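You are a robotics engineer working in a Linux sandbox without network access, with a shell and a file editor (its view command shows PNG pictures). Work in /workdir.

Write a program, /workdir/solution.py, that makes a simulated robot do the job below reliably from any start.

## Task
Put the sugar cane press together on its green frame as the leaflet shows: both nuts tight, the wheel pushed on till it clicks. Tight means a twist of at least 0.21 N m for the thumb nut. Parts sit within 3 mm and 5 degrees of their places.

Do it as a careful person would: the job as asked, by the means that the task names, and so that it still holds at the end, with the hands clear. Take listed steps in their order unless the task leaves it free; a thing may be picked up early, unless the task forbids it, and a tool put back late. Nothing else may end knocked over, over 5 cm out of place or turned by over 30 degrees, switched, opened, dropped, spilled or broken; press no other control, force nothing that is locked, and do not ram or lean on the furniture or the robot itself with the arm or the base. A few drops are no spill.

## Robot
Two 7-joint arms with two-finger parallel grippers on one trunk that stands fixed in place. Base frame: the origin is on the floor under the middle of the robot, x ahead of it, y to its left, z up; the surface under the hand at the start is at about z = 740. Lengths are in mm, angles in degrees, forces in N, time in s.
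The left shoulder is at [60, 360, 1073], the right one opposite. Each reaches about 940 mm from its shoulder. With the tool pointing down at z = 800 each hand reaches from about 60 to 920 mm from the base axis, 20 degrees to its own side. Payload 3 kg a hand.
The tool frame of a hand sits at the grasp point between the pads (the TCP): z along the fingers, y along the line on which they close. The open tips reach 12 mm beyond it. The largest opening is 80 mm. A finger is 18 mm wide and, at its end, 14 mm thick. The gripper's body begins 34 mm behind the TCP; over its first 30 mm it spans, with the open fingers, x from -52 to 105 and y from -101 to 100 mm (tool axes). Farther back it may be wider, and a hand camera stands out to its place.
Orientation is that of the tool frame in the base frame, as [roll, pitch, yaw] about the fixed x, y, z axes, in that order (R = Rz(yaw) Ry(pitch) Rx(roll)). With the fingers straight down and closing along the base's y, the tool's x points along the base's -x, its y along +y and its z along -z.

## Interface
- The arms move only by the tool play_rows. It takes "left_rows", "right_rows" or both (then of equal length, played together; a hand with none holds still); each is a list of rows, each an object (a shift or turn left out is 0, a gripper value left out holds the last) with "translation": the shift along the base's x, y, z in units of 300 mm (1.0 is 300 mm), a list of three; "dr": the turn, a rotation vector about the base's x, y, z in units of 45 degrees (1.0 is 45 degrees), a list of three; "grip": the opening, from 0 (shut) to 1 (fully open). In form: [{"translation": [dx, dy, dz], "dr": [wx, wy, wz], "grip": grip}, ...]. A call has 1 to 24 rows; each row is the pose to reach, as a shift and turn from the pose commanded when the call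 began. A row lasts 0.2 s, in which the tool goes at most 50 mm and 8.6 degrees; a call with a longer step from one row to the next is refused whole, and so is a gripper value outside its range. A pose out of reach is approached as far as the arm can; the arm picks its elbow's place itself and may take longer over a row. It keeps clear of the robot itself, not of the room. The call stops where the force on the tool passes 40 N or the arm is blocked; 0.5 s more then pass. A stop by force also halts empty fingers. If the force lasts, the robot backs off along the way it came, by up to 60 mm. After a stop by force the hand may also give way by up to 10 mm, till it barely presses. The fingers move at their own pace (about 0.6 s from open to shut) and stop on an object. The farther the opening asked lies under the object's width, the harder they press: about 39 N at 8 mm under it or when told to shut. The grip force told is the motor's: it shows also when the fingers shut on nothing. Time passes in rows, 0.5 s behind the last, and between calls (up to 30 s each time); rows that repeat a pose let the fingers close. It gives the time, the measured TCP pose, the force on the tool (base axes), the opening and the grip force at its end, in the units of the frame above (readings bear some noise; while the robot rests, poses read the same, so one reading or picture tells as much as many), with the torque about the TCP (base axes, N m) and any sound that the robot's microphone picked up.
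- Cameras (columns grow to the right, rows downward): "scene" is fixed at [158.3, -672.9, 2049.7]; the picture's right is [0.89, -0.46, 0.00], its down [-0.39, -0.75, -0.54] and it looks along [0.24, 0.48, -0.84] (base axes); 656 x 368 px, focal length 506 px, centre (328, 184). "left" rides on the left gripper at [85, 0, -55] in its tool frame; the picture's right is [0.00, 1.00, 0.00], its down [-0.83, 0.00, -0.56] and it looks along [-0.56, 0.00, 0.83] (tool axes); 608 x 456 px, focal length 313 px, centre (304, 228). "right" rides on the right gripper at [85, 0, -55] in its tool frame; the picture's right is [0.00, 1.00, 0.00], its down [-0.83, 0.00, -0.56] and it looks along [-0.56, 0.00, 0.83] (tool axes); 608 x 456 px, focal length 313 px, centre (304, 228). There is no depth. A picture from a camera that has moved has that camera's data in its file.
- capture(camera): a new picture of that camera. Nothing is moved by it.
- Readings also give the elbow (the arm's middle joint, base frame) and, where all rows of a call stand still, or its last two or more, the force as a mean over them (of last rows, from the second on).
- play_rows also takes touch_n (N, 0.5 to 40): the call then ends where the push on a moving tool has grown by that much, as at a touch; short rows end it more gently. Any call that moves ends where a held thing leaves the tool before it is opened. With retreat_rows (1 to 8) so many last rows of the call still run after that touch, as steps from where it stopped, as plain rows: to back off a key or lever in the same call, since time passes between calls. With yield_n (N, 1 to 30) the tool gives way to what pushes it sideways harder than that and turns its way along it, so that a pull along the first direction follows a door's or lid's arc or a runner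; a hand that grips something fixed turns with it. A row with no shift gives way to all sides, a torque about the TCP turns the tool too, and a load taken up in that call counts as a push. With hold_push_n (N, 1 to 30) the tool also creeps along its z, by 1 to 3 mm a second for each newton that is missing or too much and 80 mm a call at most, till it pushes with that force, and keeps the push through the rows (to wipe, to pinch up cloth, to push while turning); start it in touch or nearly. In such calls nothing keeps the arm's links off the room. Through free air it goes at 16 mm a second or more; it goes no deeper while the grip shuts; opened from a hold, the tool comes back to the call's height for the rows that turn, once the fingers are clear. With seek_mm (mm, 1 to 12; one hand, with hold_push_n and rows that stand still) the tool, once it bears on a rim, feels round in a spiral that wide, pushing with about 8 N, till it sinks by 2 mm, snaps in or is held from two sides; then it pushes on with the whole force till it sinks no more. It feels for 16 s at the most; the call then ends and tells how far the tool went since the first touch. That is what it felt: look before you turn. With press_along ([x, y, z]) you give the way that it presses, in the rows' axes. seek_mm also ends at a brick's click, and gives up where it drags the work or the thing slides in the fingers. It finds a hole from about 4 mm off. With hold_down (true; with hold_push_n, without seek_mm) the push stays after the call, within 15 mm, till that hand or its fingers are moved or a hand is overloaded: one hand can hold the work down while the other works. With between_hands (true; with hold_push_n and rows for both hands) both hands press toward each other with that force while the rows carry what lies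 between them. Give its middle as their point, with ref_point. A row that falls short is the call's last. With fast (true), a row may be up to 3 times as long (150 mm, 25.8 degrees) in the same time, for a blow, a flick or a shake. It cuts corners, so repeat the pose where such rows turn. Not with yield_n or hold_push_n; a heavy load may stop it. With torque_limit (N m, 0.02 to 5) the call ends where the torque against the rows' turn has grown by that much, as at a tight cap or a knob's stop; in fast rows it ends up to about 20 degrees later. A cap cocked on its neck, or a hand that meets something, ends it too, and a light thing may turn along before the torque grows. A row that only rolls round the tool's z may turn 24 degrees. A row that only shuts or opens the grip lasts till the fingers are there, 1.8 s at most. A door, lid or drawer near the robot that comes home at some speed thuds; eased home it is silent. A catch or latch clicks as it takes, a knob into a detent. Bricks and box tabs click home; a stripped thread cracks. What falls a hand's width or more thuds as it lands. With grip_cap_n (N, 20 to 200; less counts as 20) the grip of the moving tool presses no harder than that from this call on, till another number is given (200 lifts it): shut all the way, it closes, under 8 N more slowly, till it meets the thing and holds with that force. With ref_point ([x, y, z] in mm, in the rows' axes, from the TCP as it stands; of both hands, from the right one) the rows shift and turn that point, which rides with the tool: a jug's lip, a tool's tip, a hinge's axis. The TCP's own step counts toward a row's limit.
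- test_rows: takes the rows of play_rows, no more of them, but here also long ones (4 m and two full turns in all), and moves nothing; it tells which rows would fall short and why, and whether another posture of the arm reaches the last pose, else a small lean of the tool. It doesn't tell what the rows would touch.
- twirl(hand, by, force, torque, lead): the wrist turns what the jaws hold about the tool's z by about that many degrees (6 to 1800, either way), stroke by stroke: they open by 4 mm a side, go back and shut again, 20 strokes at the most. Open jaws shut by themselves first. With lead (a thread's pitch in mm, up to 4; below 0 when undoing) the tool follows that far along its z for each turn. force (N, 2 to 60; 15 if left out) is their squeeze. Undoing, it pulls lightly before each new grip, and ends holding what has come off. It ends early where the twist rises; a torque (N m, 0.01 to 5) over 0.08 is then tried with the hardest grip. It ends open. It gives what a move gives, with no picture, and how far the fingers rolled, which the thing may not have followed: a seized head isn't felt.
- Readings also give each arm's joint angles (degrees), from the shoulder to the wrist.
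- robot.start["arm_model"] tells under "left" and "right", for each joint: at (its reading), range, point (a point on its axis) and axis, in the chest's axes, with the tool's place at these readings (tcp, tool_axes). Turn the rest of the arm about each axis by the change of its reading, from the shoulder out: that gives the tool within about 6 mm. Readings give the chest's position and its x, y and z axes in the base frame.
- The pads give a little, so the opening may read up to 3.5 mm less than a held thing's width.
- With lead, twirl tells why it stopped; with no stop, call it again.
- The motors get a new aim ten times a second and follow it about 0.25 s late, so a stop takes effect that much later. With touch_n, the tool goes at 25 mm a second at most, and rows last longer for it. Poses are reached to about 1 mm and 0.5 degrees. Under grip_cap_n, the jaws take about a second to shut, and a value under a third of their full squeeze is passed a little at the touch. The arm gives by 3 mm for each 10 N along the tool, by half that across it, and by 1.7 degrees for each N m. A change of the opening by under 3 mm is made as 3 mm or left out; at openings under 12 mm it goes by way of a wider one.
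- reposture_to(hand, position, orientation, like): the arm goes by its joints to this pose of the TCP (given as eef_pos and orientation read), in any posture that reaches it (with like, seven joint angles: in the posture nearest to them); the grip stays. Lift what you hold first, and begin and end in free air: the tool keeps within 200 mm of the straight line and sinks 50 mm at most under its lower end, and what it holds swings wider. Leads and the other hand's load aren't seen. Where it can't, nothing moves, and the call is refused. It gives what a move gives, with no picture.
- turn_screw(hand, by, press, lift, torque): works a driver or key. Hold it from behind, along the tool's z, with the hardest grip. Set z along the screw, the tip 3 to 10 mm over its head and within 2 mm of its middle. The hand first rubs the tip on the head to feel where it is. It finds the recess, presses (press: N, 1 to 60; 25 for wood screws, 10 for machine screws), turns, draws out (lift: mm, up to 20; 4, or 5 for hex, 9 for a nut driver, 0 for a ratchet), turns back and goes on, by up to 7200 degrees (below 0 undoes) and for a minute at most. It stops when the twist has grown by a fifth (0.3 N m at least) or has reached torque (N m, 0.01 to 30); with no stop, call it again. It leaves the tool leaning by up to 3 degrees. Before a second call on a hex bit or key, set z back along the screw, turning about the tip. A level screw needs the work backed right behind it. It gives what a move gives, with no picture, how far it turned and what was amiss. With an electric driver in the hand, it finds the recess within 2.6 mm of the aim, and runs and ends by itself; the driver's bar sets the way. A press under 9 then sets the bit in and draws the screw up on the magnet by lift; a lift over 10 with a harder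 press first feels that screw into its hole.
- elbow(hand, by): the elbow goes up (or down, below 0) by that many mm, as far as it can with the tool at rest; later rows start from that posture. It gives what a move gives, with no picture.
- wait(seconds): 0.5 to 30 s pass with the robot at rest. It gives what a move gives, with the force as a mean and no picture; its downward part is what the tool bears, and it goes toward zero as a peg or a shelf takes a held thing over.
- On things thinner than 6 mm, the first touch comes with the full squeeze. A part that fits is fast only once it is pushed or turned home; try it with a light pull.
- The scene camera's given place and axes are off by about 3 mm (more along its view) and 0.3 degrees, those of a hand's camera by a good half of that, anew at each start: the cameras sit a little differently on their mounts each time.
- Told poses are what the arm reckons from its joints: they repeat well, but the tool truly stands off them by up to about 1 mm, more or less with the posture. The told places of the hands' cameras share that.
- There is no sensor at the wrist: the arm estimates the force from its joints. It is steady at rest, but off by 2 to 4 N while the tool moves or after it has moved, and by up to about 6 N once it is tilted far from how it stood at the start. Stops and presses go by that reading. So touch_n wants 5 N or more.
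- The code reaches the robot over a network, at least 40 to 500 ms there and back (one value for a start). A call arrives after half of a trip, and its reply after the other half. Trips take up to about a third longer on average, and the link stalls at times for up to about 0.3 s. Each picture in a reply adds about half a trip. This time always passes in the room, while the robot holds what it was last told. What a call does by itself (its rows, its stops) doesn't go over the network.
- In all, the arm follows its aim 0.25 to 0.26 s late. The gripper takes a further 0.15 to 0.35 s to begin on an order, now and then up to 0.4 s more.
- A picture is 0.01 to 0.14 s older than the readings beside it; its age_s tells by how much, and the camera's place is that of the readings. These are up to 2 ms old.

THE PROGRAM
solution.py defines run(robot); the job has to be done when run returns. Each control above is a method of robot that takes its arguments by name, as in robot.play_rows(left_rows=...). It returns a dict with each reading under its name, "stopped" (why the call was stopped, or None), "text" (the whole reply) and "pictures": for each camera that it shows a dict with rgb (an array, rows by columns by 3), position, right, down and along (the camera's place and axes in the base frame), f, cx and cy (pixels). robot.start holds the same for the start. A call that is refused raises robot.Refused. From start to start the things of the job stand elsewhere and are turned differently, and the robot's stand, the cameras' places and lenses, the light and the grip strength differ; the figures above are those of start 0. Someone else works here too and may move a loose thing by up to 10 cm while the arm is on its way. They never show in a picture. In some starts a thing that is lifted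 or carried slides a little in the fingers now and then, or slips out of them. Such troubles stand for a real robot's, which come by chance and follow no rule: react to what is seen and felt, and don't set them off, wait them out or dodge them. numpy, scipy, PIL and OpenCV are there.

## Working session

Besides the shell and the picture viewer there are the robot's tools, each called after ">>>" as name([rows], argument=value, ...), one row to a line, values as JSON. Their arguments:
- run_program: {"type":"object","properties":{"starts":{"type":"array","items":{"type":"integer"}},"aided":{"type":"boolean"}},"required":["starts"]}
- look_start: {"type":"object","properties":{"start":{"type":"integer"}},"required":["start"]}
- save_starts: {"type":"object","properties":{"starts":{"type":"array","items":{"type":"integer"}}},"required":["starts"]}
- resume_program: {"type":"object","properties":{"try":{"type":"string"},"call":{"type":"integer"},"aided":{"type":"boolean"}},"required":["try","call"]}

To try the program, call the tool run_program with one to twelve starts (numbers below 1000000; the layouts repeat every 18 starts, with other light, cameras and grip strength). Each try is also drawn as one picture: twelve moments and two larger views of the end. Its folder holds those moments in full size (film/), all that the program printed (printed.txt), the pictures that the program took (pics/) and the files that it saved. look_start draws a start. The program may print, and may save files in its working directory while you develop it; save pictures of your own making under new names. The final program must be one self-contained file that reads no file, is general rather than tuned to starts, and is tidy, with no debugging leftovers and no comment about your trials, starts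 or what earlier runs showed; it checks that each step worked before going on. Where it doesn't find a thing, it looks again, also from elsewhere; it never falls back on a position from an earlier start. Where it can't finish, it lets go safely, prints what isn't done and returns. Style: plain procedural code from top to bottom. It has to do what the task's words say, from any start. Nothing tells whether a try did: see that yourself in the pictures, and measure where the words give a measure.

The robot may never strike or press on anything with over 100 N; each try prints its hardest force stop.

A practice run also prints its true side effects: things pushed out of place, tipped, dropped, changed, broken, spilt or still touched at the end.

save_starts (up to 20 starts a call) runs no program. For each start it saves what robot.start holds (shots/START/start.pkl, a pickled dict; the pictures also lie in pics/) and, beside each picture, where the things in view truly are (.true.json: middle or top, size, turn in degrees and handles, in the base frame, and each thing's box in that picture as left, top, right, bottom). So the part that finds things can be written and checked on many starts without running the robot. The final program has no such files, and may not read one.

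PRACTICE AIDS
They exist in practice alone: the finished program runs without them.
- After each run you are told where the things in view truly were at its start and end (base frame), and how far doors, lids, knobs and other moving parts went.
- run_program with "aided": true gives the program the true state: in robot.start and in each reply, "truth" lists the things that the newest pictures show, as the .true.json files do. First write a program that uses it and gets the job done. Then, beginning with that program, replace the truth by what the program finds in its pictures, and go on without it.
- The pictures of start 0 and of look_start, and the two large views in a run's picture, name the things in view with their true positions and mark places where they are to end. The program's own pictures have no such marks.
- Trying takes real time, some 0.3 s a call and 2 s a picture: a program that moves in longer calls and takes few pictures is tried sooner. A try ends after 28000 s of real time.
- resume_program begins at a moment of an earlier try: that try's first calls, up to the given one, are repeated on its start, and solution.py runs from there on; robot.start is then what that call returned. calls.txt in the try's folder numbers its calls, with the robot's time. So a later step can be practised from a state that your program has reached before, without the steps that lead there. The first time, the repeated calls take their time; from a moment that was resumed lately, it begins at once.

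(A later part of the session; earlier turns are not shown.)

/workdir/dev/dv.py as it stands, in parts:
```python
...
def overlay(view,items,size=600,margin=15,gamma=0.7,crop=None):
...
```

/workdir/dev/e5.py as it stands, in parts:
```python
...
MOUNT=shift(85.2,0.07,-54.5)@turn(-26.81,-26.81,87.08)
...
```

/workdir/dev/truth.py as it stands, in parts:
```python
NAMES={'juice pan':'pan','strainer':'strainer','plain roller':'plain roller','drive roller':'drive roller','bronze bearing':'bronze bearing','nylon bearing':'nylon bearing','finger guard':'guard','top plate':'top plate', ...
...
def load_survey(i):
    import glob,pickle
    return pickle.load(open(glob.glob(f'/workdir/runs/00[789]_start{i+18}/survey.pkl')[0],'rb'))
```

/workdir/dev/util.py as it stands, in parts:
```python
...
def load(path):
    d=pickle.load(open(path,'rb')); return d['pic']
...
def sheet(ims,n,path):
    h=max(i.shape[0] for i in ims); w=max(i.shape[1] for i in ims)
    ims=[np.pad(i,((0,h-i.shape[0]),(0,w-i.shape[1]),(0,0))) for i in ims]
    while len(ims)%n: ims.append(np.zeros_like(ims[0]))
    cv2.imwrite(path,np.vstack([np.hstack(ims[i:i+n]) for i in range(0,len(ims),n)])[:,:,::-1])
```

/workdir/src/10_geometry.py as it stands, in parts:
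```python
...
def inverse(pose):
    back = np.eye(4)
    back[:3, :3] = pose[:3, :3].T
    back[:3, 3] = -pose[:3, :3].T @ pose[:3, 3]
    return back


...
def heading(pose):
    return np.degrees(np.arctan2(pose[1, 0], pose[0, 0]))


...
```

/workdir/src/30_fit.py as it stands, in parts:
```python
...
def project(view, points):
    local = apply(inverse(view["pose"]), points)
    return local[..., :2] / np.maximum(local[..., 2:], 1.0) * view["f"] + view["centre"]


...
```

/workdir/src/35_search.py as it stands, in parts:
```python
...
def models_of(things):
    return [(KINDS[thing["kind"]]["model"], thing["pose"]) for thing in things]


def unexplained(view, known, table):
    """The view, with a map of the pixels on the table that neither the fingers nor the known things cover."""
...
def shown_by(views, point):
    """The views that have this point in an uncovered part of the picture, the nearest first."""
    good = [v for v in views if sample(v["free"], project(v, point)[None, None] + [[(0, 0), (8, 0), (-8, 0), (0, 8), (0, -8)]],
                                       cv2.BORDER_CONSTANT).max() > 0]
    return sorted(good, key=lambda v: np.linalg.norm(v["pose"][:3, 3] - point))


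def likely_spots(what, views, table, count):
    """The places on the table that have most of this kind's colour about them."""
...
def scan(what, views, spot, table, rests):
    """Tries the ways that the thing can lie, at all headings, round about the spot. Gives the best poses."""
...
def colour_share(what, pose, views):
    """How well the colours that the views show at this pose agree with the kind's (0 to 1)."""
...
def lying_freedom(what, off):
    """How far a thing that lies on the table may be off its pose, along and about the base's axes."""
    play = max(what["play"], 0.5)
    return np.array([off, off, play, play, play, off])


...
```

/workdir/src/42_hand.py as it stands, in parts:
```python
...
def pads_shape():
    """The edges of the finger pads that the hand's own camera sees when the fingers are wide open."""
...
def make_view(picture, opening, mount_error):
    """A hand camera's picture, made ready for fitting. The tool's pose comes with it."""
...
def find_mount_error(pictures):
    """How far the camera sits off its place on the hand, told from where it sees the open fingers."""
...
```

```bash
cd /workdir && cat src/40_arm.py src/42_hand.py dev/dv2.py dev/truth.py dev/t_search.py dev/e5.py
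```

```text
# ---------------------------------------------------------------- the arms' kinematics

def read_arm(start, hand):
    """The arm's joints in the base frame, at the readings of the start."""
    model, chest = start["arm_model"][hand], shift(*start["chest position"])
    chest[:3, :3] = np.transpose(start["chest axes"])
    tool = shift(*model["tcp"])
    tool[:3, :3] = Rotation.from_matrix(np.transpose(model["tool_axes"])).as_matrix()
    low, high = np.transpose(model["range"])
    return dict(at=np.array(model["at"]), low=low, high=high, points=apply(chest, model["point"]),
                axes=unit(np.array(model["axis"]) @ chest[:3, :3].T), tool=chest @ tool)


def arm_chain(arm, postures):
    """For each posture (a row of seven angles): the joints' points, the joints' axes and the tool's pose."""
    moved = np.tile(np.eye(4), (len(postures), 1, 1))
    points, axes = np.empty((2, len(postures), 7, 3))
    for j, (point, axis) in enumerate(zip(arm["points"], arm["axes"])):
        points[:, j], axes[:, j] = moved[:, :3, :3] @ point + moved[:, :3, 3], moved[:, :3, :3] @ axis
        angle, spin = np.radians(postures[:, j] - arm["at"][j])[:, None, None], np.zeros((4, 4))
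        spin[:3, :3] = np.cross(np.eye(3), axis)
        spin[:3, 3] = np.cross(point, axis)
        moved = moved @ (np.eye(4) + np.sin(angle) * spin + (1 - np.cos(angle)) * spin @ spin)
    return points, axes, moved @ arm["tool"]


def strain(arm, postures):
    """How awkward the postures are (near the joints' ends, elbow swung out), and its slope per degree."""
    half = (arm["high"] - arm["low"]) / 2
    out, swing = (postures - arm["low"]) / half - 1, np.array([0.3, 0, 1, 0, 0.15, 0, 0]) / 90 ** 2
    return (2 * out ** 8 + swing * postures ** 2).sum(1), 16 * out ** 7 / half + 2 * swing * postures


def solve_arm(arm, targets, postures, rounds=30, relax=300.0):
    """From these postures on, finds postures that reach the targets. Gives them, and which of them do reach."""
    for k in range(rounds + 1):
        points, axes, tools = arm_chain(arm, postures)
        twist = Rotation.from_matrix(targets[:, :3, :3] @ tools[:, :3, :3].transpose(0, 2, 1)).as_rotvec()
        miss = np.c_[targets[:, :3, 3] - tools[:, :3, 3], 200 * twist]
        if k == rounds:
            return postures, np.linalg.norm(miss, axis=1) < 1.5
        rates = np.radians(np.concatenate([np.cross(axes, tools[:, None, :3, 3] - points), 200 * axes], axis=2))
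        ease = (-relax * (k < rounds - 4) * strain(arm, postures)[1]).clip(-8, 8)
        rest = miss - np.einsum("nji,nj->ni", rates, ease)
        step = ease + (rates @ np.linalg.solve(rates.transpose(0, 2, 1) @ rates + 0.02 * np.eye(6), rest[..., None]))[..., 0]
        step /= np.maximum(1, np.abs(step).max(1, keepdims=True) / 25)
        postures = (postures + step).clip(arm["low"] + 6, arm["high"] - 6)


# ---------------------------------------------------------------- the hand, its camera and the room they need

HANDS = ("left", "right")
DOWN = np.diag([-1.0, 1, -1, 1])
MOUNT = shift(85.2, 0, -54.5) @ turn(-26.81, -26.81, 87.08)


def block(xs, ys, zs):
    """A box as its pose and half sizes."""
    return shift(*np.mean([xs, ys, zs], axis=1)), np.abs(np.diff([xs, ys, zs]).ravel()) / 2


def finger_blocks(opening):
    layers = [((-9.2, 9.2), 0, 14.4, (-4, 12.3)), ((-10, 10), 1, 21, (-12, -4)), ((-10.5, 10.5), 1, 28, (-34, -12))]
    return [block(xs, (s * (opening / 2 + inner), s * (opening / 2 + outer)), zs) for xs, inner, outer, zs in layers for s in BOTH]


def hand_blocks(opening):
    """The hand as boxes in the tool's axes: fingers, body, plug, wrist, the camera's stalk and the camera."""
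    return finger_blocks(opening) + [
        block((-22, 22), (-103, 103), (-105, -34)), block((-52.5, -20), (-17, 17), (-79, -42)),
        block((-44, 44), (-44, 44), (-190, -100)), block((-75, 0), (-78, 78), (-142, -110)),
        (shift(55, 0, -81) @ turn(y=-20), np.array([34, 6, 6])), (shift(93, 0, -66) @ turn(y=-34), np.array([15, 17, 15]))]


def part_block(model, pose):
    low, high = model["corners"].min(0), model["corners"].max(0)
    return pose @ shift(*(low + high) / 2), (high - low) / 2


def block_corners(blocks):
    return [apply(pose, box(BOTH, BOTH, BOTH) * half) for pose, half in blocks]


def block_gaps(blocks, poses, points, most=30.0):
    """For each pose of the blocks, the gap between them and the nearest of the points (up to a most)."""
    backs, halves = np.array([inverse(pose) for pose, _ in blocks]), np.array([half for _, half in blocks])
    corners, gaps = np.vstack(block_corners(blocks)), []
    for pose in poses:
        placed = apply(pose, corners)
        near = points[((points > placed.min(0) - most) & (points < placed.max(0) + most)).all(1)]
        to_blocks = backs @ inverse(pose)
        beyond = np.abs(near @ to_blocks[:, :3, :3].transpose(0, 2, 1) + to_blocks[:, None, :3, 3]) - halves[:, None]
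        gaps.append((np.linalg.norm(beyond.clip(0), axis=2) + beyond.max(2).clip(None, 0)).min(initial=most))
    return np.array(gaps)


def arm_balls(arm, postures):
    """Balls that enclose the arm down to the wrist, for each posture: their centres and radii."""
    points, axes, tools = arm_chain(arm, postures)
    shoulder, elbow, wrist, flange = (points[:, j] for j in (1, 3, 4, 6))
    balls = [(shoulder + t * (elbow - shoulder), 85) for t in (0.5, 1)] + [(elbow + t * (wrist - elbow), 75) for t in (0.25, 0.5, 0.75)]
    balls += [(wrist + side * 50 * axes[:, 5], 62) for side in BOTH] + [(flange + t * tools[:, :3, 2], 55) for t in (-30, 30)]
    return np.stack([centre for centre, _ in balls], axis=1), np.array([radius for _, radius in balls])


def pads_shape():
    """The edges of the finger pads that the hand's own camera sees when the fingers are wide open."""
    lines = [((7.94, 41, 10.59), (7.94, 49, 10.82)), ((7.94, 50.11, 9.75), (7.94, 50.2, -3.25)), ((5.94, 49.15, -4.45), (-8.06, 49.15, -4.45)),
             ((-10.06, 42, -4.18), (-10.06, 48.5, -4.39)), ((-10.06, 40.8, -3.25), (-10.06, 40.8, 1.75))]
    rows = [np.r_[point, unit(ends[1] - ends[0]), 1, 0, 0, 0, 0, -1]
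            for s in BOTH for ends in np.array(lines) * (1, s, 1) for point in np.linspace(*ends, 12)]
    return dict(edges=np.array(rows), middle=np.zeros(3), radius=0.0)


def make_view(picture, opening, mount_error):
    """A hand camera's picture, made ready for fitting. The tool's pose comes with it."""
    told = shift(*picture["position"])
    told[:3, :3] = Rotation.from_matrix(np.c_[picture["right"], picture["down"], picture["along"]]).as_matrix()
    tool = told @ inverse(MOUNT)
    view = dict(tool=tool, pose=tool @ mount_error @ MOUNT, f=picture["f"], centre=np.array([picture["cx"], picture["cy"]]) - 0.5,
                rgb=picture["rgb"], tone=cv2.GaussianBlur((255 * (picture["rgb"] / 255) ** 0.7).astype(np.float32), (0, 0), 0.6))
    view["blind"] = silhouette(view, block_corners(finger_blocks(opening)), tool, 2)
    return view


def find_mount_error(pictures):
    """How far the camera sits off its place on the hand, told from where it sees the open fingers."""
    views = [make_view(picture, 80, np.eye(4)) for picture in pictures]
    views = [dict(view, pose=MOUNT, blind=0 * view["blind"]) for view in views]
    tries = [fit(pads_shape(), shift(*off), views, np.array([5, 5, 5, 0, 0, 0]), (6, 4, 2, 1.5))
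             for off in box((-2.5, 0, 2.5), (-2, 0, 2), (-2, 0, 2))]
    pads, share = max(tries, key=lambda entry: entry[1])
    return inverse(pads) if share > 0.5 else np.eye(4)
import sys,glob,pickle,json,time,os
os.environ['OMP_NUM_THREADS']='1'; os.environ['OPENBLAS_NUM_THREADS']='1'
sys.path.insert(0,'/workdir/dev')
exec(open('/workdir/dev/dv.py').read())
for f in sorted(glob.glob('/workdir/src/*.py')): exec(compile(open(f).read(),f,'exec'))
exec(open('/workdir/dev/truth.py').read())
np.set_printoptions(suppress=True,precision=1,linewidth=170)
def cmp_truth(thing,truth):
    c=[t for t in truth if NAMES.get(t['name'])==thing['kind']]
    if not c: return None
    m=KINDS[thing['kind']]['model']; best=None
    for t in c:
        if thing['kind']=='guard':
            pts=apply(thing['pose'],m['corners']); mid=apply(thing['pose'],m['middle']); e=(np.linalg.norm(mid-t['centre']),abs(np.degrees(np.arccos(np.clip(thing['pose'][2,2],-1,1)))-t['tilt']) if t['tilt']<90 else abs(np.degrees(np.arccos(abs(thing['pose'][2,2])))-90))
            e=(e[0],min(e[1],abs(np.degrees(np.arccos(np.clip(-thing['pose'][2,2],-1,1)))-t['tilt'])))
        else: e=min((apart(thing['pose']@s,true_pose(t)) for s in KINDS[thing['kind']]['alike']),key=lambda a:a[0]+a[1])
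        if thing['kind']=='nut': e=(e[0],0)
        if best is None or e[0]<best[0]: best=e
    return best
NAMES={'juice pan':'pan','strainer':'strainer','plain roller':'plain roller','drive roller':'drive roller','bronze bearing':'bronze bearing','nylon bearing':'nylon bearing','finger guard':'guard','top plate':'top plate','thumb nut':'nut','hand wheel':'wheel','roller rest':'rest','guard stand':'stand','leaflet':'leaflet'}
def true_pose(t):
    n=NAMES[t['name']]; x,y,z=t['centre']; a=t['yaw']; z0=t['foot_top_z'][0]
    if n=='wheel': return shift(x,y,z0)@turn(z=a)@shift(-2.5)
    if n=='plain roller': return shift(x,y,z)@turn(z=a+90)@shift(y=-16)
    if n=='drive roller': return shift(x,y,z)@turn(z=a+90)@shift(y=-3)
    if n=='guard': return shift(x,y,z+11)@turn(z=a+90)@turn(y=-90)
    return shift(x,y,z0)@turn(z=a+90)
def load_survey(i):
    import glob,pickle
    return pickle.load(open(glob.glob(f'/workdir/runs/00[789]_start{i+18}/survey.pkl')[0],'rb'))
exec(open('/workdir/dev/dv2.py').read())
GROUPS=[['leaflet'],['wheel','guard'],['top plate'],['pan','strainer'],['plain roller','drive roller'],['rest','stand'],['bronze bearing']*2+['nut']*2,['nylon bearing']*2]
for i in map(int,sys.argv[1:]):
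    d=load_survey(i); t0=time.time(); truth={}
    err={h:find_mount_error([d['start']['pictures'][h],d[s]['pic']]) for h,s in (('left','s3'),('right','s0'))}
    views=[make_view(d[f's{s}']['pic'],80,err[d[f's{s}']['hand']]) for s in range(5)]
    for s in range(5):
        for t in d[f's{s}']['truth']: truth[t['name'],tuple(t['centre'])]=t
    truth=list(truth.values())
    table=dict(z=740,low=(200,-350),high=(900,350))
    known=search(['frame'],views[:1],[],table)
    if not known: print(i,'NO FRAME'); continue
    F,sh=fit(KINDS['frame']['model'],known[0]['pose'],views,np.array([5,5,3,.1,.1,3])); known[0]['pose']=F
    table=dict(z=F[2,3],low=F[:2,3]+(-270,-590),high=F[:2,3]+(445,605))
    out=f'{i} {err["left"][:3,3]}{err["right"][:3,3]} F{F[:3,3]} {heading(F):.1f} {sh:.2f} |'
    for g in GROUPS:
        f=search(g,views,known,table); known+=f
        if len(f)<len(g): out+=f' MISSING{[n for n in set(g) if g.count(n)>[a["kind"] for a in f].count(n)]}'
        for a in f:
            e=cmp_truth(a,truth); out+=f' {a["kind"][:3]}{a["merit"]*100:.0f}'+(f'!({e[0]:.0f},{e[1]:.0f})' if e and (e[0]>4 or e[1]>4) else '')
    print(out,f'{time.time()-t0:.0f}s',flush=True)
    pickle.dump(known,open(f'/workdir/dev/known{i}.pkl','wb'))
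import pickle
np.set_printoptions(suppress=True,precision=2,linewidth=170)
DOWN=np.diag([-1.,1,-1,1]); S={}
MOUNT=shift(85.2,0.07,-54.5)@turn(-26.81,-26.81,87.08)
def jump(robot,h,T,seeds=(-130,-45,40)):
    arm=read_arm(robot.start,h)
    q,ok=solve_arm(arm,np.array([T]*len(seeds)),np.array([[0,0,0,110,0,70,s] for s in seeds],float))
    i=np.argmin(strain(arm,q)[0]+100*~ok); q=q[i]
    if not ok[i]: print('noik',h,T[:3,3]); return
    try:
        S['r']=robot.reposture_to(hand=h,position=list(T[:3,3]),orientation=list(Rotation.from_matrix(T[:3,:3]).as_euler('xyz',degrees=True)),like=list(q))
        if S['r']['stopped']: print(S['r']['stopped'])
    except robot.Refused as e: print('refused',e)
def look(at,dist,yaw,lean):
    cam=shift(*at)@turn(z=yaw)@turn(y=34.2-lean)@DOWN@MOUNT; cam[:3,3]=at
    return cam@shift(z=-dist)@inverse(MOUNT)
def run(robot):
    S['r']=robot.start; out={'start':robot.start}
    t=[a for a in robot.start['truth'] if a['name']=='roller rest'][0]['centre']
    fx,fy=t[0]-85,t[1]-270
    jump(robot,'left',shift(350,500,1130)@DOWN)
    def snap(h,name,T):
        jump(robot,h,T); r=robot.capture(camera=h); out[name]=dict(pic=r['pictures'][h],truth=r['truth'],hand=h)
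    snap('right','s0',look((560,0,740),540,0,10))
    snap('right','s1',look((fx+190,fy-260,740),430,0,20))
    snap('right','s2',look((fx-40,fy-260,740),430,0,0))
    jump(robot,'right',shift(380,-330,1130)@DOWN)
    snap('left','s3',look((fx-40,fy+260,740),430,0,0))
    snap('left','s4',look((fx+190,fy+200,740),430,0,20))
    pickle.dump(out,open('survey.pkl','wb'))
```

```bash
cd /workdir && cat dev/dv.py dev/util.py dev/e4.py && ls runs runs/009_start28 runs/009_start28/pics start0 start0/pics && cat runs/009_start28/printed.txt | head -30
```

```text
import sys,glob,pickle,json,time
sys.path.insert(0,'/workdir/dev')
from util import sheet, plane_view, load
for f in ['10_geometry.py','30_fit.py']: exec(open('/workdir/src/'+f).read())
def mkview(pic):
    P=np.eye(4); R=np.c_[pic['right'],pic['down'],pic['along']]; u,_,vt=np.linalg.svd(R); P[:3,:3]=u@vt; P[:3,3]=pic['position']
    rgb=pic['rgb']
    tone=cv2.GaussianBlur((255*(rgb/255.)**0.7).astype(np.float32),(0,0),0.6)
    blind=np.zeros(rgb.shape[:2],np.uint8)
    blind[312:,:195]=1; blind[312:,413:]=1
    return dict(pose=P,f=pic['f'],centre=np.array([pic['cx'],pic['cy']])-0.5,rgb=rgb,tone=tone,blind=blind)
def overlay(view,items,size=600,margin=15,gamma=0.7,crop=None):
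    px=[]
    for m,T in items:
        p,t=visible_edges(m,T,view,[i for i in items if i[0] is not m or i[1] is not T]); px.append(project(view,apply(T,p)))
    allp=np.vstack(px)
    if len(allp)==0: return np.zeros((10,10,3),np.uint8)
    lo=np.maximum(allp.min(0)-margin,0).astype(int); hi=np.minimum(allp.max(0)+margin,view['rgb'].shape[1::-1]).astype(int)
    if crop is not None: lo,hi=np.array(crop[:2]),np.array(crop[2:])
    s=size/max(hi-lo)
    im=cv2.resize((255*(view['rgb'][lo[1]:hi[1],lo[0]:hi[0]]/255.)**gamma).astype(np.uint8),None,fx=s,fy=s,interpolation=cv2.INTER_CUBIC)
    cols=[(255,0,255),(0,255,255),(255,255,0),(0,0,255)]
    for k,q in enumerate(px):
        for u,v in (q-lo+0.5)*s-0.5: cv2.circle(im,(int(round(u)),int(round(v))),1,cols[k%4],-1)
    return cv2.rotate(im,cv2.ROTATE_180)
def fit_dims(build,dims,free,pose,views,pose_free,reaches=(4,3,2,2,1.5,1.5),cam=False,perview=0.5,quiet=False):
    """joint fit of dimensions, pose, camera mount and small per-view shifts"""
    from scipy.spatial import cKDTree
    dims=dict(dims); views=[dict(v) for v in views]; nd=len(free); nv=len(views)
    tot=np.zeros(12+nd+3*nv); mount=np.zeros(6)
    for reach in reaches:
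        m=build(dims); ms=[build({**dims,k:dims[k]+0.01}) for k in free]
        trees=[cKDTree(x['edges'][:,:3]) for x in ms]
        A=[];b=[];w=[]
        for i,v in enumerate(views):
            p,t=visible_edges(m,pose,v)
            if not len(p): continue
            n,off,st=match_edges(v,pose,p,t,reach)
            J=np.zeros((len(p),12+nd+3*nv)); J[:,:6]=pixel_rates(v,pose,p,n)
            pc=apply(inverse(v['pose'])@pose,p)
            J[:,6:12]=-pixel_rates(v,v['pose'],pc,n)
            J[:,12+nd+3*i:15+nd+3*i]=J[:,6:9]
            for k in range(nd):
                d,ix=trees[k].query(p); dp=(ms[k]['edges'][ix,:3]-p)/0.01; dp[d>0.05]=0
                J[:,12+k]=(J[:,:3]*dp).sum(1)
            A.append(J);b.append(off);w.append(st)
        A=np.vstack(A);b=np.hstack(b);w=np.hstack(w)
        sig=np.r_[np.maximum(pose_free,1e-4),[2,2,2,.2,.2,.2] if cam else [1e-4]*6,[3]*nd,[max(perview,1e-4)]*(3*nv)]
        x=np.zeros(A.shape[1])
        for width in (1,.6,.4,.3,.3):
            W=w/(1+((b-A@x)/(width*reach))**2)**2/2
            H=A.T*W@A+np.diag(1/sig**2)
            x=np.linalg.solve(H,A.T*W@b-tot/sig**2)
        tot+=x
        pose=pose@shift(*x[:3])@turn(*x[3:6])
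        for k in range(nd): dims[free[k]]+=x[12+k]
        for i,v in enumerate(views): v['pose']=v['pose']@shift(*(x[6:9]+x[12+nd+3*i:15+nd+3*i]))@turn(*x[9:12])
    sd=np.sqrt(np.diag(np.linalg.inv(H)))
    if not quiet:
        print('pose',pose[:3,3].round(2),turn_vector(pose).round(2),'share',np.mean(w*np.exp(-(b-A@x)**2)).round(2),'mount',tot[6:12].round(2), 'perview rms',tot[12+nd:].std().round(2))
        print(', '.join(f'{k}={dims[k]:.2f}({sd[12+i]:.2f})' for i,k in enumerate(free)))
    return dims,pose,views
def topic(v):
    P=v['pose']; return dict(position=P[:3,3],right=P[:3,0],down=P[:3,1],along=P[:3,2],f=v['f'],cx=v['centre'][0]+0.5,cy=v['centre'][1]+0.5,rgb=(255*(v['rgb']/255.)**0.6).astype(np.uint8))
def pv(v,T,o,ex,ey,xr,yr,s,grid=5): return plane_view(topic(v),apply(T,o),T[:3,:3]@np.array(ex,float),T[:3,:3]@np.array(ey,float),xr,yr,s,grid)
MR=shift(0.08,1.25,1.45)@turn(-0.08,0.12,0.06)
def V(run,name,mount=MR):
    v=mkview(load(glob.glob(f'/workdir/runs/{run:03d}_*/{name}.pkl')[0])); v['pose']=v['pose']@mount; return v
import numpy as np, cv2, pickle, json
def load(path):
    d=pickle.load(open(path,'rb')); return d['pic']
def proj(pic,P):
    d=np.asarray(P,float)-pic['position']
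    z=d@pic['along']
    return np.stack([pic['cx']+pic['f']*(d@pic['right'])/z,pic['cy']+pic['f']*(d@pic['down'])/z],-1)
def ray(pic,u,v):
    return pic['along']+pic['right']*(u-pic['cx'])/pic['f']+pic['down']*(v-pic['cy'])/pic['f']
def onz(pic,u,v,z):
    r=ray(pic,u,v); return pic['position']+r*(z-pic['position'][2])/r[2]
def plane_view(pic,o,ex,ey,xr,yr,s,grid=10):
    xs=np.arange(xr[0],xr[1],1/s); ys=np.arange(yr[1],yr[0],-1/s)
    X,Y=np.meshgrid(xs,ys)
    P=np.asarray(o,float)+X[...,None]*np.asarray(ex,float)+Y[...,None]*np.asarray(ey,float)
    uv=(proj(pic,P)-0.5).astype(np.float32)
    im=cv2.remap(pic['rgb'],uv[...,0],uv[...,1],cv2.INTER_CUBIC)
    if grid:
        ov=im.copy()
        for g in range(int(np.ceil(xr[0]/grid))*grid,int(xr[1]),grid):
            u=int(round((g-xr[0])*s)); cv2.line(ov,(u,0),(u,im.shape[0]),(255,255,0),1)
        for g in range(int(np.ceil(yr[0]/grid))*grid,int(yr[1]),grid):
            v=int(round((yr[1]-g)*s)); cv2.line(ov,(0,v),(im.shape[1],v),(255,255,0),1)
        im=cv2.addWeighted(ov,0.25,im,0.75,0)
        for g in range(int(np.ceil(xr[0]/grid/2))*grid*2,int(xr[1]),grid*2):
            cv2.putText(im,str(g),(int((g-xr[0])*s)-8,12),0,0.4,(0,255,255),1)
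        for g in range(int(np.ceil(yr[0]/grid/2))*grid*2,int(yr[1]),grid*2):
            cv2.putText(im,str(g),(0,int((yr[1]-g)*s)+4),0,0.4,(0,255,255),1)
    return im
def sheet(ims,n,path):
    h=max(i.shape[0] for i in ims); w=max(i.shape[1] for i in ims)
    ims=[np.pad(i,((0,h-i.shape[0]),(0,w-i.shape[1]),(0,0))) for i in ims]
    while len(ims)%n: ims.append(np.zeros_like(ims[0]))
    cv2.imwrite(path,np.vstack([np.hstack(ims[i:i+n]) for i in range(0,len(ims),n)])[:,:,::-1])
import pickle
np.set_printoptions(suppress=True,precision=2,linewidth=170)
DOWN=np.diag([-1.,1,-1,1]); S={}
def tool_pose(r,h):
    T=np.eye(4); T[:3,:3]=Rotation.from_euler('xyz',r[h+'_orientation'],degrees=True).as_matrix(); T[:3,3]=r[h+'_eef_pos']; return T
def campose(p):
    P=np.eye(4); R=np.c_[p['right'],p['down'],p['along']]; u,_,vt=np.linalg.svd(R); P[:3,:3]=u@vt; P[:3,3]=p['position']; return P
def go(robot,h,T,step=40,astep=8,hold=0,grip=None,**kw):
    T0=tool_pose(S['r'],h); d=T[:3,3]-T0[:3,3]; w=turn_vector(T@inverse(T0))
    n=max(1,int(np.ceil(max(np.linalg.norm(d)/step,np.linalg.norm(w)/astep))))
    rows=[dict(translation=list(d*i/n/300),dr=list(w*i/n/45),**({} if grip is None else {'grip':grip/80})) for i in list(range(1,n+1))+[n]*hold]
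    S['r']=robot.play_rows(**{h+'_rows':rows},**kw); return S['r']
def err(h,T):
    A=tool_pose(S['r'],h); return np.r_[A[:3,3]-T[:3,3],turn_vector(A@inverse(T))]
def jump(robot,h,T,seeds=(-130,-45,40),q3=0):
    arm=read_arm(robot.start,h)
    q,ok=solve_arm(arm,np.array([T]*len(seeds)),np.array([[0,0,q3,110,0,70,s] for s in seeds],float),relax=300 if q3==0 else 0)
    q=q[np.argmin(strain(arm,q)[0]+100*~ok)]
    q0=np.array(S['r'][h+'_joint angles']); t0=S['r']['time_s']
    path=arm_chain(arm,q0+np.linspace(0,1,21)[:,None]*(q-q0))[2][:,:3,3]
    d=unit(path[-1]-path[0]); off=np.linalg.norm(np.cross(path-path[0],d),axis=1).max(); sink=min(path[0,2],path[-1,2])-path[:,2].min()
    try:
        S['r']=robot.reposture_to(hand=h,position=list(T[:3,3]),orientation=list(Rotation.from_matrix(T[:3,:3]).as_euler('xyz',degrees=True)),like=list(q))
        print('jump dt %.1f maxdq %.0f off %.0f sink %.0f'%(S['r']['time_s']-t0,abs(q-q0).max(),off,sink),'dq',np.array(S['r'][h+'_joint angles'])-q,'err',err(h,T),S['r']['stopped'])
    except robot.Refused as e: print('refused',e,'off',off,'sink',sink)
def settle(robot,h):
    a=tool_pose(S['r'],h); p=robot.capture(camera=h)['pictures'][h]; S['r']=robot.wait(seconds=0.5); b=tool_pose(S['r'],h); p2=robot.capture(camera=h)['pictures'][h]
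    print(' settle tool',b[:3,3]-a[:3,3],turn_vector(b@inverse(a)),'cam',campose(p2)[:3,3]-campose(p)[:3,3],'cam in tool',(inverse(b)@campose(p2))[:3,3],'F',S['r'][h+'_force'],p.get('age_s'))
def run(robot):
    S['r']=robot.start
    jump(robot,'left',shift(350,500,1100)@DOWN); print(S['r']['text'])
    settle(robot,'left')
    h='right'
    jump(robot,h,shift(500,-100,1050)@turn(z=90)@DOWN); settle(robot,h)
    jump(robot,h,shift(350,-350,1000)@turn(z=200)@DOWN); settle(robot,h)
    jump(robot,h,shift(600,100,1050)@turn(z=-50)@DOWN); settle(robot,h)
    jump(robot,h,shift(520,-150,1000)@turn(x=90)@turn(z=0)@DOWN); settle(robot,h)
    jump(robot,h,shift(520,-150,1000)@turn(z=0)@DOWN,q3=40); settle(robot,h)
    jump(robot,h,shift(520,-150,1000)@turn(z=0)@DOWN); settle(robot,h)
    for T in (shift(520,-250,900)@DOWN,shift(520,-250,1000)@turn(y=20)@DOWN,shift(520,-248,1000)@turn(y=20)@DOWN,shift(520.5,-248,1000)@turn(y=20)@DOWN):
        go(robot,h,T); print('go',err(h,T),S['r'][h+'_joint angles']); settle(robot,h)
    F=shift(514.9,-9.6,740)@turn(z=0.1)
    jump(robot,h,F@shift(0,0,280)@turn(z=90)@DOWN)
    go(robot,h,F@shift(0,0,240)@turn(z=90)@DOWN,grip=0,hold=3)
    # tool x = -Y, tool y = -X ; the right stud is at (26,-63), the left one at (-26,63)
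    def probe(x,y,top,low):
        stud=np.array([26,-63]) if x>0 else np.array([-26,63])
        X,Y=stud[0]+y,stud[1]+x
        P=lambda z:F@shift(X,Y,z)@turn(z=90)@DOWN
        go(robot,h,P(188-top)); r=go(robot,h,P(188-low),step=max(2.5,(low-top)/23.),touch_n=5)
        z=tool_pose(r,h)[2,3]-740
        print('probe',x,y,'stud meets tool z',round(z-188,1),'F',r[h+'_force'],str(r['stopped'])[:40])
        go(robot,h,P(188-top))
    for x,y in [(60,0),(45,0),(75,0),(60,12),(60,-17),(100,0),(95,19),(95,24),(38,50),(33,50),(28,50),(23,50)]: probe(x,y,28,85)
    go(robot,h,F@shift(0,0,240)@turn(z=90)@DOWN)
    for x,y in [(-45,0),(-54,0),(-58,0),(-45,18),(-45,23),(-33,-50),(-28,-50)]: probe(x,y,28,85)
    go(robot,h,F@shift(0,0,260)@turn(z=90)@DOWN)
runs:
002_start1
003_start1
004_start1
005_start1
006_start1
007_start18
007_start19
008_start20
008_start21
008_start22
008_start23
008_start24
008_start25
008_start26
008_start27
009_start28
009_start29
009_start30
009_start31
009_start32
009_start33
009_start34
009_start35

runs/009_start28:
calls.txt
film
film.png
pics
printed.txt
solution.py
survey.pkl

runs/009_start28/pics:
000_left.json
000_left.png
000_right.json
000_right.png
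000_scene.json
000_scene.png
004_right.json
004_right.png
006_right.json
006_right.png
008_right.json
008_right.png
012_left.json
012_left.png
015_left.json
015_left.png

start0:
pics

start0/pics:
000_left.json
000_left.png
000_right.json
000_right.png
000_scene.json
000_scene.png
```

View /workdir/start0/pics/000_scene.png

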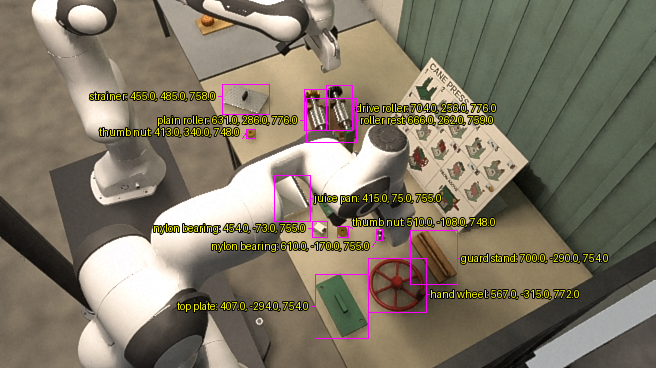

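```bash
cd /workdir && cat > dev/v_miss.py <<'EOF'
exec(open('/workdir/dev/dv2.py').read())
ims=[]
for i,name in [(7,'wheel'),(10,'wheel'),(1,'nut'),(14,'nut'),(17,'nut'),(3,'nylon bearing')]:
    d=load_survey(i); known=pickle.load(open(f'dev/known{i}.pkl','rb'))
    truth={}
    for s in range(5):
        for t in d[f's{s}']['truth']: truth[t['name'],tuple(t['centre'])]=t
    for t in truth.values():
        if NAMES.get(t['name'])==name and not any(k['kind']==name and np.linalg.norm(k['pose'][:2,3]-t['centre'][:2])<10 for k in known):
            print(i,t, known[0]['pose'][:3,3])
            views=[make_view(d[f's{s}']['pic'],80,np.eye(4)) for s in range(5)]
            for v in views:
                p=project(v,np.array(t['centre'])); r=int(max(30,1.6*KINDS[name]['model']['radius']*v['f']/np.linalg.norm(v['pose'][:3,3]-t['centre'])))
                im=cv2.getRectSubPix(v['rgb'],(2*r,2*r),tuple(map(float,p.clip(0,(607,455))))) if (p>-r).all() and (p<np.array([608,456])+r).all() else np.zeros((10,10,3),np.uint8)
                ims.append(cv2.resize(im,(200,200),interpolation=cv2.INTER_CUBIC))
sheet(ims,5,'/tmp/a.png')
EOF
python dev/v_miss.py
```

```text
7 {'name': 'hand wheel', 'centre': [540.0, -324.0, 772.0], 'size': [157.0, 152.0, 64.0], 'yaw': -80.0, 'tilt': 0, 'foot_top_z': [740.0, 804.0]} [564.9 -12.1 741.4]
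10 {'name': 'hand wheel', 'centre': [507.0, -290.0, 772.0], 'size': [157.0, 152.0, 64.0], 'yaw': -90.0, 'tilt': 0, 'foot_top_z': [740.0, 804.0]} [563.9  38.  741.6]
1 {'name': 'thumb nut', 'centre': [313.0, -17.0, 748.0], 'size': [30.0, 29.0, 16.0], 'yaw': 77.0, 'tilt': 0, 'foot_top_z': [740.0, 756.0]} [514.5 -10.8 742.1]
14 {'name': 'thumb nut', 'centre': [241.0, 31.0, 748.0], 'size': [30.0, 29.0, 16.0], 'yaw': -66.0, 'tilt': 0, 'foot_top_z': [740.0, 756.0]} [464.1  91.4 741.5]
17 {'name': 'thumb nut', 'centre': [291.0, 88.0, 748.0], 'size': [30.0, 29.0, 16.0], 'yaw': 11.0, 'tilt': 0, 'foot_top_z': [740.0, 756.0]} [464.9  90.2 739.3]
17 {'name': 'thumb nut', 'centre': [347.0, -36.0, 748.0], 'size': [30.0, 29.0, 16.0], 'yaw': 140.0, 'tilt': 0, 'foot_top_z': [740.0, 756.0]} [464.9  90.2 739.3]
3 {'name': 'nylon bearing', 'centre': [752.0, -79.0, 755.0], 'size': [21.0, 36.0, 29.0], 'yaw': 91.0, 'tilt': 0, 'foot_top_z': [740.0, 769.0]} [662.1  43.1 739.9]
```

View /tmp/a.png

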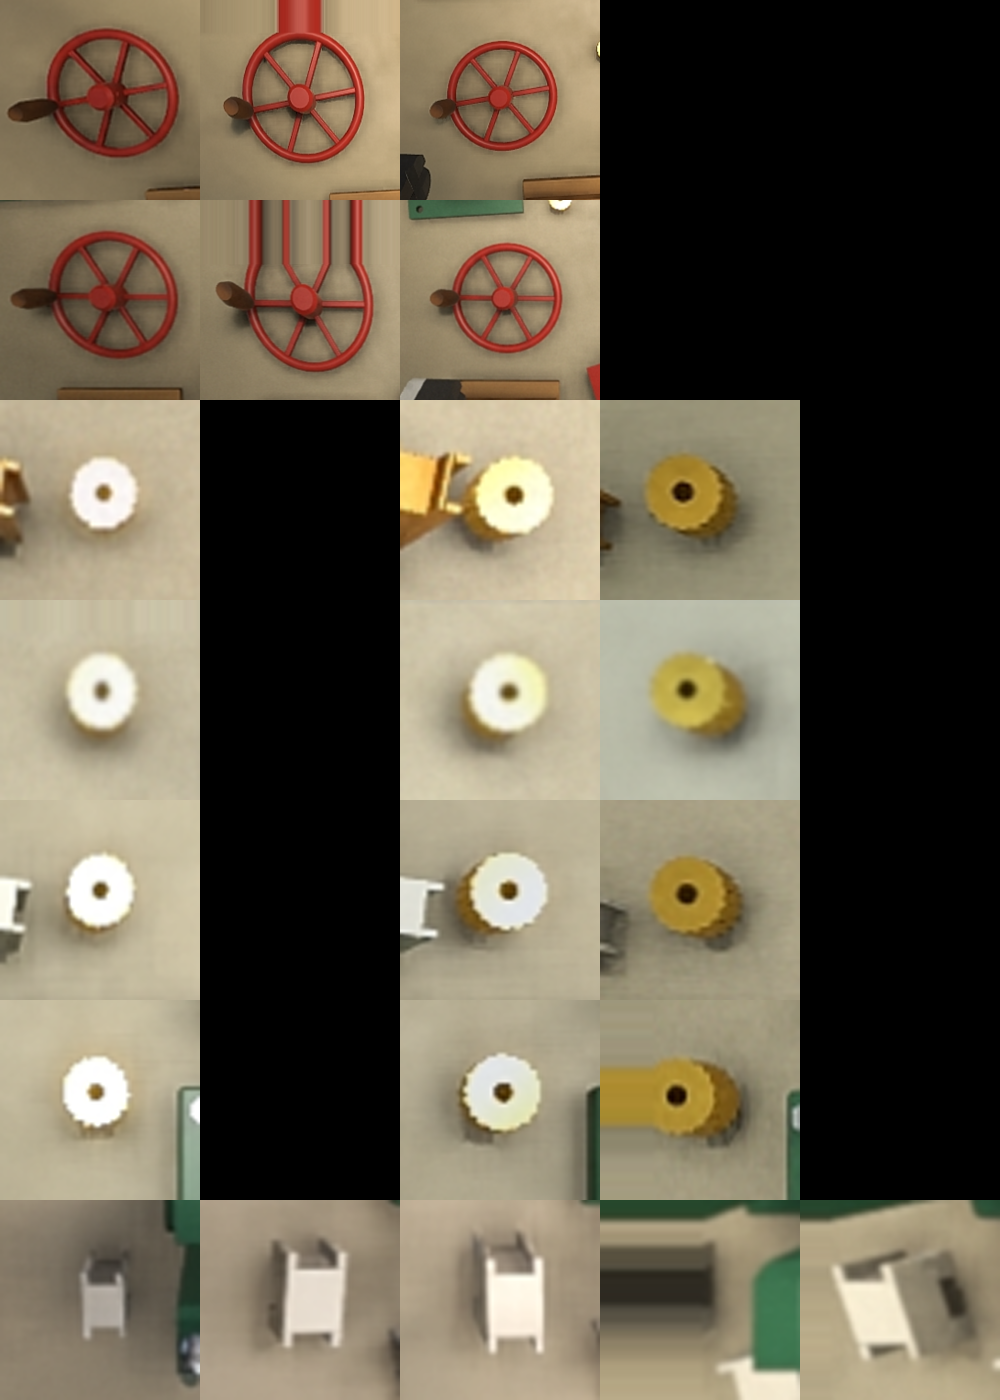

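```bash
cd /workdir && cat > dev/v_miss2.py <<'EOF'
exec(open('/workdir/dev/dv2.py').read())
for i,name,c in [(7,'wheel',(540,-324)),(10,'wheel',(507,-290)),(1,'nut',(313,-17)),(14,'nut',(241,31)),(17,'nut',(291,88)),(17,'nut',(347,-36)),(3,'nylon bearing',(752,-79))]:
    d=load_survey(i); known=pickle.load(open(f'dev/known{i}.pkl','rb'))
    err={h:find_mount_error([d['start']['pictures'][h],d[s]['pic']]) for h,s in (('left','s3'),('right','s0'))}
    views=[make_view(d[f's{s}']['pic'],80,err[d[f's{s}']['hand']]) for s in range(5)]
    F=known[0]['pose']; table=dict(z=F[2,3],low=F[:2,3]+(-270,-590),high=F[:2,3]+(445,605))
    known=known[:2] if name=='wheel' else [k for k in known if k['kind'] not in(('nut','bronze bearing','nylon bearing') if name=='nut' else ('nylon bearing',))]
    views=[unexplained(v,known,table) for v in views]; what=KINDS[name]; model=what['model']
    print('==',i,name,c)
    for n,spot in enumerate(likely_spots(what,views,table,10)):
        if np.linalg.norm(spot[:2]-c)>100 if name=='wheel' else np.linalg.norm(spot[:2]-c)>25: continue
        near=shown_by(views,spot)[:3]
        for pose in scan(what,near,spot,table,what['rests'])[:3]:
            p0=pose
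            pose,share=fit(model,pose,near,lying_freedom(what,10),(8,6,4,3,2,1.5) if model['radius']>40 else (3,3,2,1.5),models_of(known))
            print(n,spot,p0[:3,3],round(heading(p0)),pose[:3,3],round(heading(pose)),round(share,2),round(colour_share(what,pose,near),2))
EOF
python dev/v_miss2.py
```

```text
== 7 wheel (540, -324)
4 [ 537.9 -319.1  771.4] [ 537.4 -324.2  741.4] -82 [ 537.7 -322.4  740.6] -80 0.73 0.9
4 [ 537.9 -319.1  771.4] [ 538.5 -322.3  741.4] 101 [ 537.8 -322.2  740.7] 100 0.65 0.13
4 [ 537.9 -319.1  771.4] [ 535.5 -321.3  741.4] 42 [ 537.7 -322.3  740.6] 40 0.65 0.1
7 [ 473.9 -307.1  771.4] [ 522.3 -329.1  741.4] -65 [ 526.1 -325.   741.3] -70 0.34 0.41
7 [ 473.9 -307.1  771.4] [ 526.9 -324.3  741.4] 169 [ 533.3 -321.2  741.4] 164 0.37 0.11
7 [ 473.9 -307.1  771.4] [ 526.8 -324.8  741.4] 160 [ 537.3 -322.6  740.7] 160 0.66 0.1
8 [ 525.9 -255.1  771.4] [ 525.4 -243.6  741.4] -82 [ 524.6 -245.1  741.4] -80 0.24 0.02
8 [ 525.9 -255.1  771.4] [ 572.5 -247.2  741.4] 8 [ 578.  -246.9  741.4] 6 0.16 0.12
8 [ 525.9 -255.1  771.4] [ 540.4 -307.4  741.4] 51 [ 539.7 -311.8  741.3] 47 0.3 0.16
9 [ 589.9 -279.1  771.4] [ 539.6 -325.7  741.4] -82 [ 537.7 -322.4  740.6] -80 0.73 0.9
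9 [ 589.9 -279.1  771.4] [ 537.6 -322.8  741.4] 42 [ 537.7 -322.3  740.6] 40 0.65 0.1
9 [ 589.9 -279.1  771.4] [ 539.1 -325.8  741.4] -73 [ 537.7 -322.4  740.6] -80 0.73 0.9
== 10 wheel (507, -290)
5 [ 504.9 -285.   771.6] [ 504.9 -290.1  741.6] -90 [ 504.5 -287.6  741.4] -91 0.7 0.89
5 [ 504.9 -285.   771.6] [ 505.1 -288.3  741.6] 93 [ 504.6 -287.6  741.5] 90 0.65 0.16
5 [ 504.9 -285.   771.6] [ 507.8 -286.5  741.6] 152 [ 504.5 -287.6  741.5] 150 0.68 0.17
7 [ 516.9 -221.   771.6] [ 563.8 -255.6  741.6] 25 [ 565.7 -255.   741.6] 27 0.22 0.27
7 [ 516.9 -221.   771.6] [ 563.6 -236.8  741.6] -15 [ 565.1 -236.3  741.6] -16 0.19 0.27
7 [ 516.9 -221.   771.6] [ 563.7 -263.5  741.6] 17 [ 564.5 -261.8  741.6] 19 0.17 0.24
9 [ 568.9 -273.   771.6] [ 516.1 -288.4  741.6] -23 [ 512.2 -287.9  741.5] -25 0.29 0.0
9 [ 568.9 -273.   771.6] [ 574.5 -324.6  741.6] 34 [ 575.3 -325.7  741.6] 34 0.23 0.31
9 [ 568.9 -273.   771.6] [ 519.6 -286.4  741.6] -99 [ 512.3 -287.8  741.6] -97 0.35 0.54
== 1 nut (313, -17)
8 [315.5 -17.8 750.1] [313.  -17.8 742.1] 0 [313.1 -17.1 742.4] 0 0.67 0.61
8 [315.5 -17.8 750.1] [313.  -17.8 742.1] 15 [313.1 -17.1 742.4] 15 0.68 0.62
== 14 nut (241, 31)
== 17 nut (291, 88)
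8 [289.9  83.2 747.3] [289.9  88.2 739.3] 15 [289.8  87.5 739.3] 16 0.59 0.51
8 [289.9  83.2 747.3] [289.9  88.2 739.3] 0 [289.8  87.5 739.3] 0 0.59 0.5
== 17 nut (347, -36)
== 3 nylon bearing (752, -79)
1 [755.1 -75.9 754.4] [750.  -75.9 739.9] 0 [750.4 -76.4 739.7] 2 0.55 0.36
1 [755.1 -75.9 754.4] [750.  -75.9 739.9] 15 [750.1 -75.3 739.9] 9 0.42 0.39
1 [755.1 -75.9 754.4] [752.6 -78.4 739.9] 165 [751.4 -78.  740. ] 174 0.47 0.34
```

```bash
cd /workdir && cat > dev/t_cal.py <<'EOF'
exec(open('/workdir/dev/dv2.py').read())
ims=[]
for i in range(18):
    d=load_survey(i); out=f'{i:2d}'
    for h,ss in (('left',['s3','s4']),('right',['s0','s1','s2'])):
        pics=[d['start']['pictures'][h]]+[d[s]['pic'] for s in ss]
        each=np.array([find_mount_error([p])[:3,3] for p in pics])
        e=find_mount_error(pics)
        v=[dict(make_view(p,80,np.eye(4)),pose=MOUNT) for p in pics]; v=[dict(a,blind=0*a['blind']) for a in v]
        sh=fit(pads_shape(),inverse(e),v,np.zeros(6),(1.5,))[1]
        out+=f' {h[0]} {e[:3,3]} sd{each.std(0)} {sh:.2f} f{pics[0]["f"]:.0f}'
        if (i,h) in ((17,'left'),(3,'left'),(3,'right'),(13,'left'),(13,'right'),(1,'right')):
            a=dict(v[1]); ims.append(overlay(a,[(pads_shape(),inverse(e))],size=900,gamma=0.45,crop=(120,310,490,410)))
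    print(out)
sheet(ims,1,'/tmp/a.png')
EOF
python dev/t_cal.py
```

```text
 0 l [-2.3 -0.3  1.8] sd[0. 0. 0.] 0.92 f313 r [ 0.4  1.6 -0.7] sd[0. 0. 0.] 0.94 f313
 1 l [ 0.4 -1.   1.2] sd[0. 0. 0.] 0.86 f313 r [ 1.4 -0.7 -1.6] sd[0.  0.  0.1] 0.78 f313
 2 l [-0.2 -0.4  1.2] sd[0. 0. 0.] 0.89 f313 r [-1.3  0.2  2.1] sd[0. 0. 0.] 0.89 f313
 3 l [ 3.3 -0.  -3. ] sd[0. 0. 0.] 0.88 f313 r [-0.7  0.  -1.6] sd[0. 0. 0.] 0.93 f313
 4 l [ 0.5  1.  -2.7] sd[0. 0. 0.] 0.89 f313 r [-2.7  0.1  0.3] sd[0.1 0.  0.1] 0.74 f313
 5 l [-1.3 -2.2  0.6] sd[0. 0. 0.] 0.89 f313 r [-0.9  0.2  0.3] sd[0. 0. 0.] 0.82 f313
 6 l [-1.6 -0.2  1.9] sd[0. 0. 0.] 0.92 f313 r [ 0.9  0.3 -0.8] sd[0.  0.  0.1] 0.79 f313
 7 l [ 3.1 -0.9 -0.5] sd[0. 0. 0.] 0.89 f313 r [-0.6  1.6  1.4] sd[0. 0. 0.] 0.83 f313
 8 l [-1.  -0.7 -1.9] sd[0. 0. 0.] 0.89 f313 r [-0.3 -0.9  1.8] sd[0. 0. 0.] 0.81 f313
 9 l [-0.1  0.3  1.2] sd[0. 0. 0.] 0.91 f313 r [ 1.9 -0.2 -2.4] sd[0.  0.  0.1] 0.81 f313
10 l [0.  0.2 1.9] sd[0. 0. 0.] 0.92 f313 r [ 1.7 -0.4 -1.5] sd[0. 0. 0.] 0.91 f313
11 l [0.8 0.5 0.4] sd[0. 0. 0.] 0.79 f313 r [ 1.1 -1.1  0.8] sd[0. 0. 0.] 0.92 f313
12 l [ 0.2 -1.3  0.3] sd[0. 0. 0.] 0.95 f313 r [0.1 0.3 3.1] sd[0. 0. 0.] 0.86 f313
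13 l [ 3.2  1.4 -3.9] sd[0. 0. 0.] 0.93 f313 r [-0.3  0.1 -0.1] sd[0. 0. 0.] 0.84 f313
14 l [-0.9 -0.3  0.1] sd[0. 0. 0.] 0.87 f313 r [0.9 1.5 0.4] sd[0. 0. 0.] 0.92 f313
15 l [ 0.2 -0.4 -0.4] sd[0. 0. 0.] 0.90 f313 r [ 2.7 -2.4 -2.7] sd[0. 0. 0.] 0.90 f313
16 l [ 0.   0.4 -0.5] sd[0. 0. 0.] 0.92 f313 r [1.  2.4 1.3] sd[0.  0.  0.1] 0.83 f313
17 l [-2.9 -1.8  5.5] sd[0. 0. 0.] 0.73 f313 r [ 0.3 -0.3 -1.5] sd[0. 0. 0.] 0.80 f313
```

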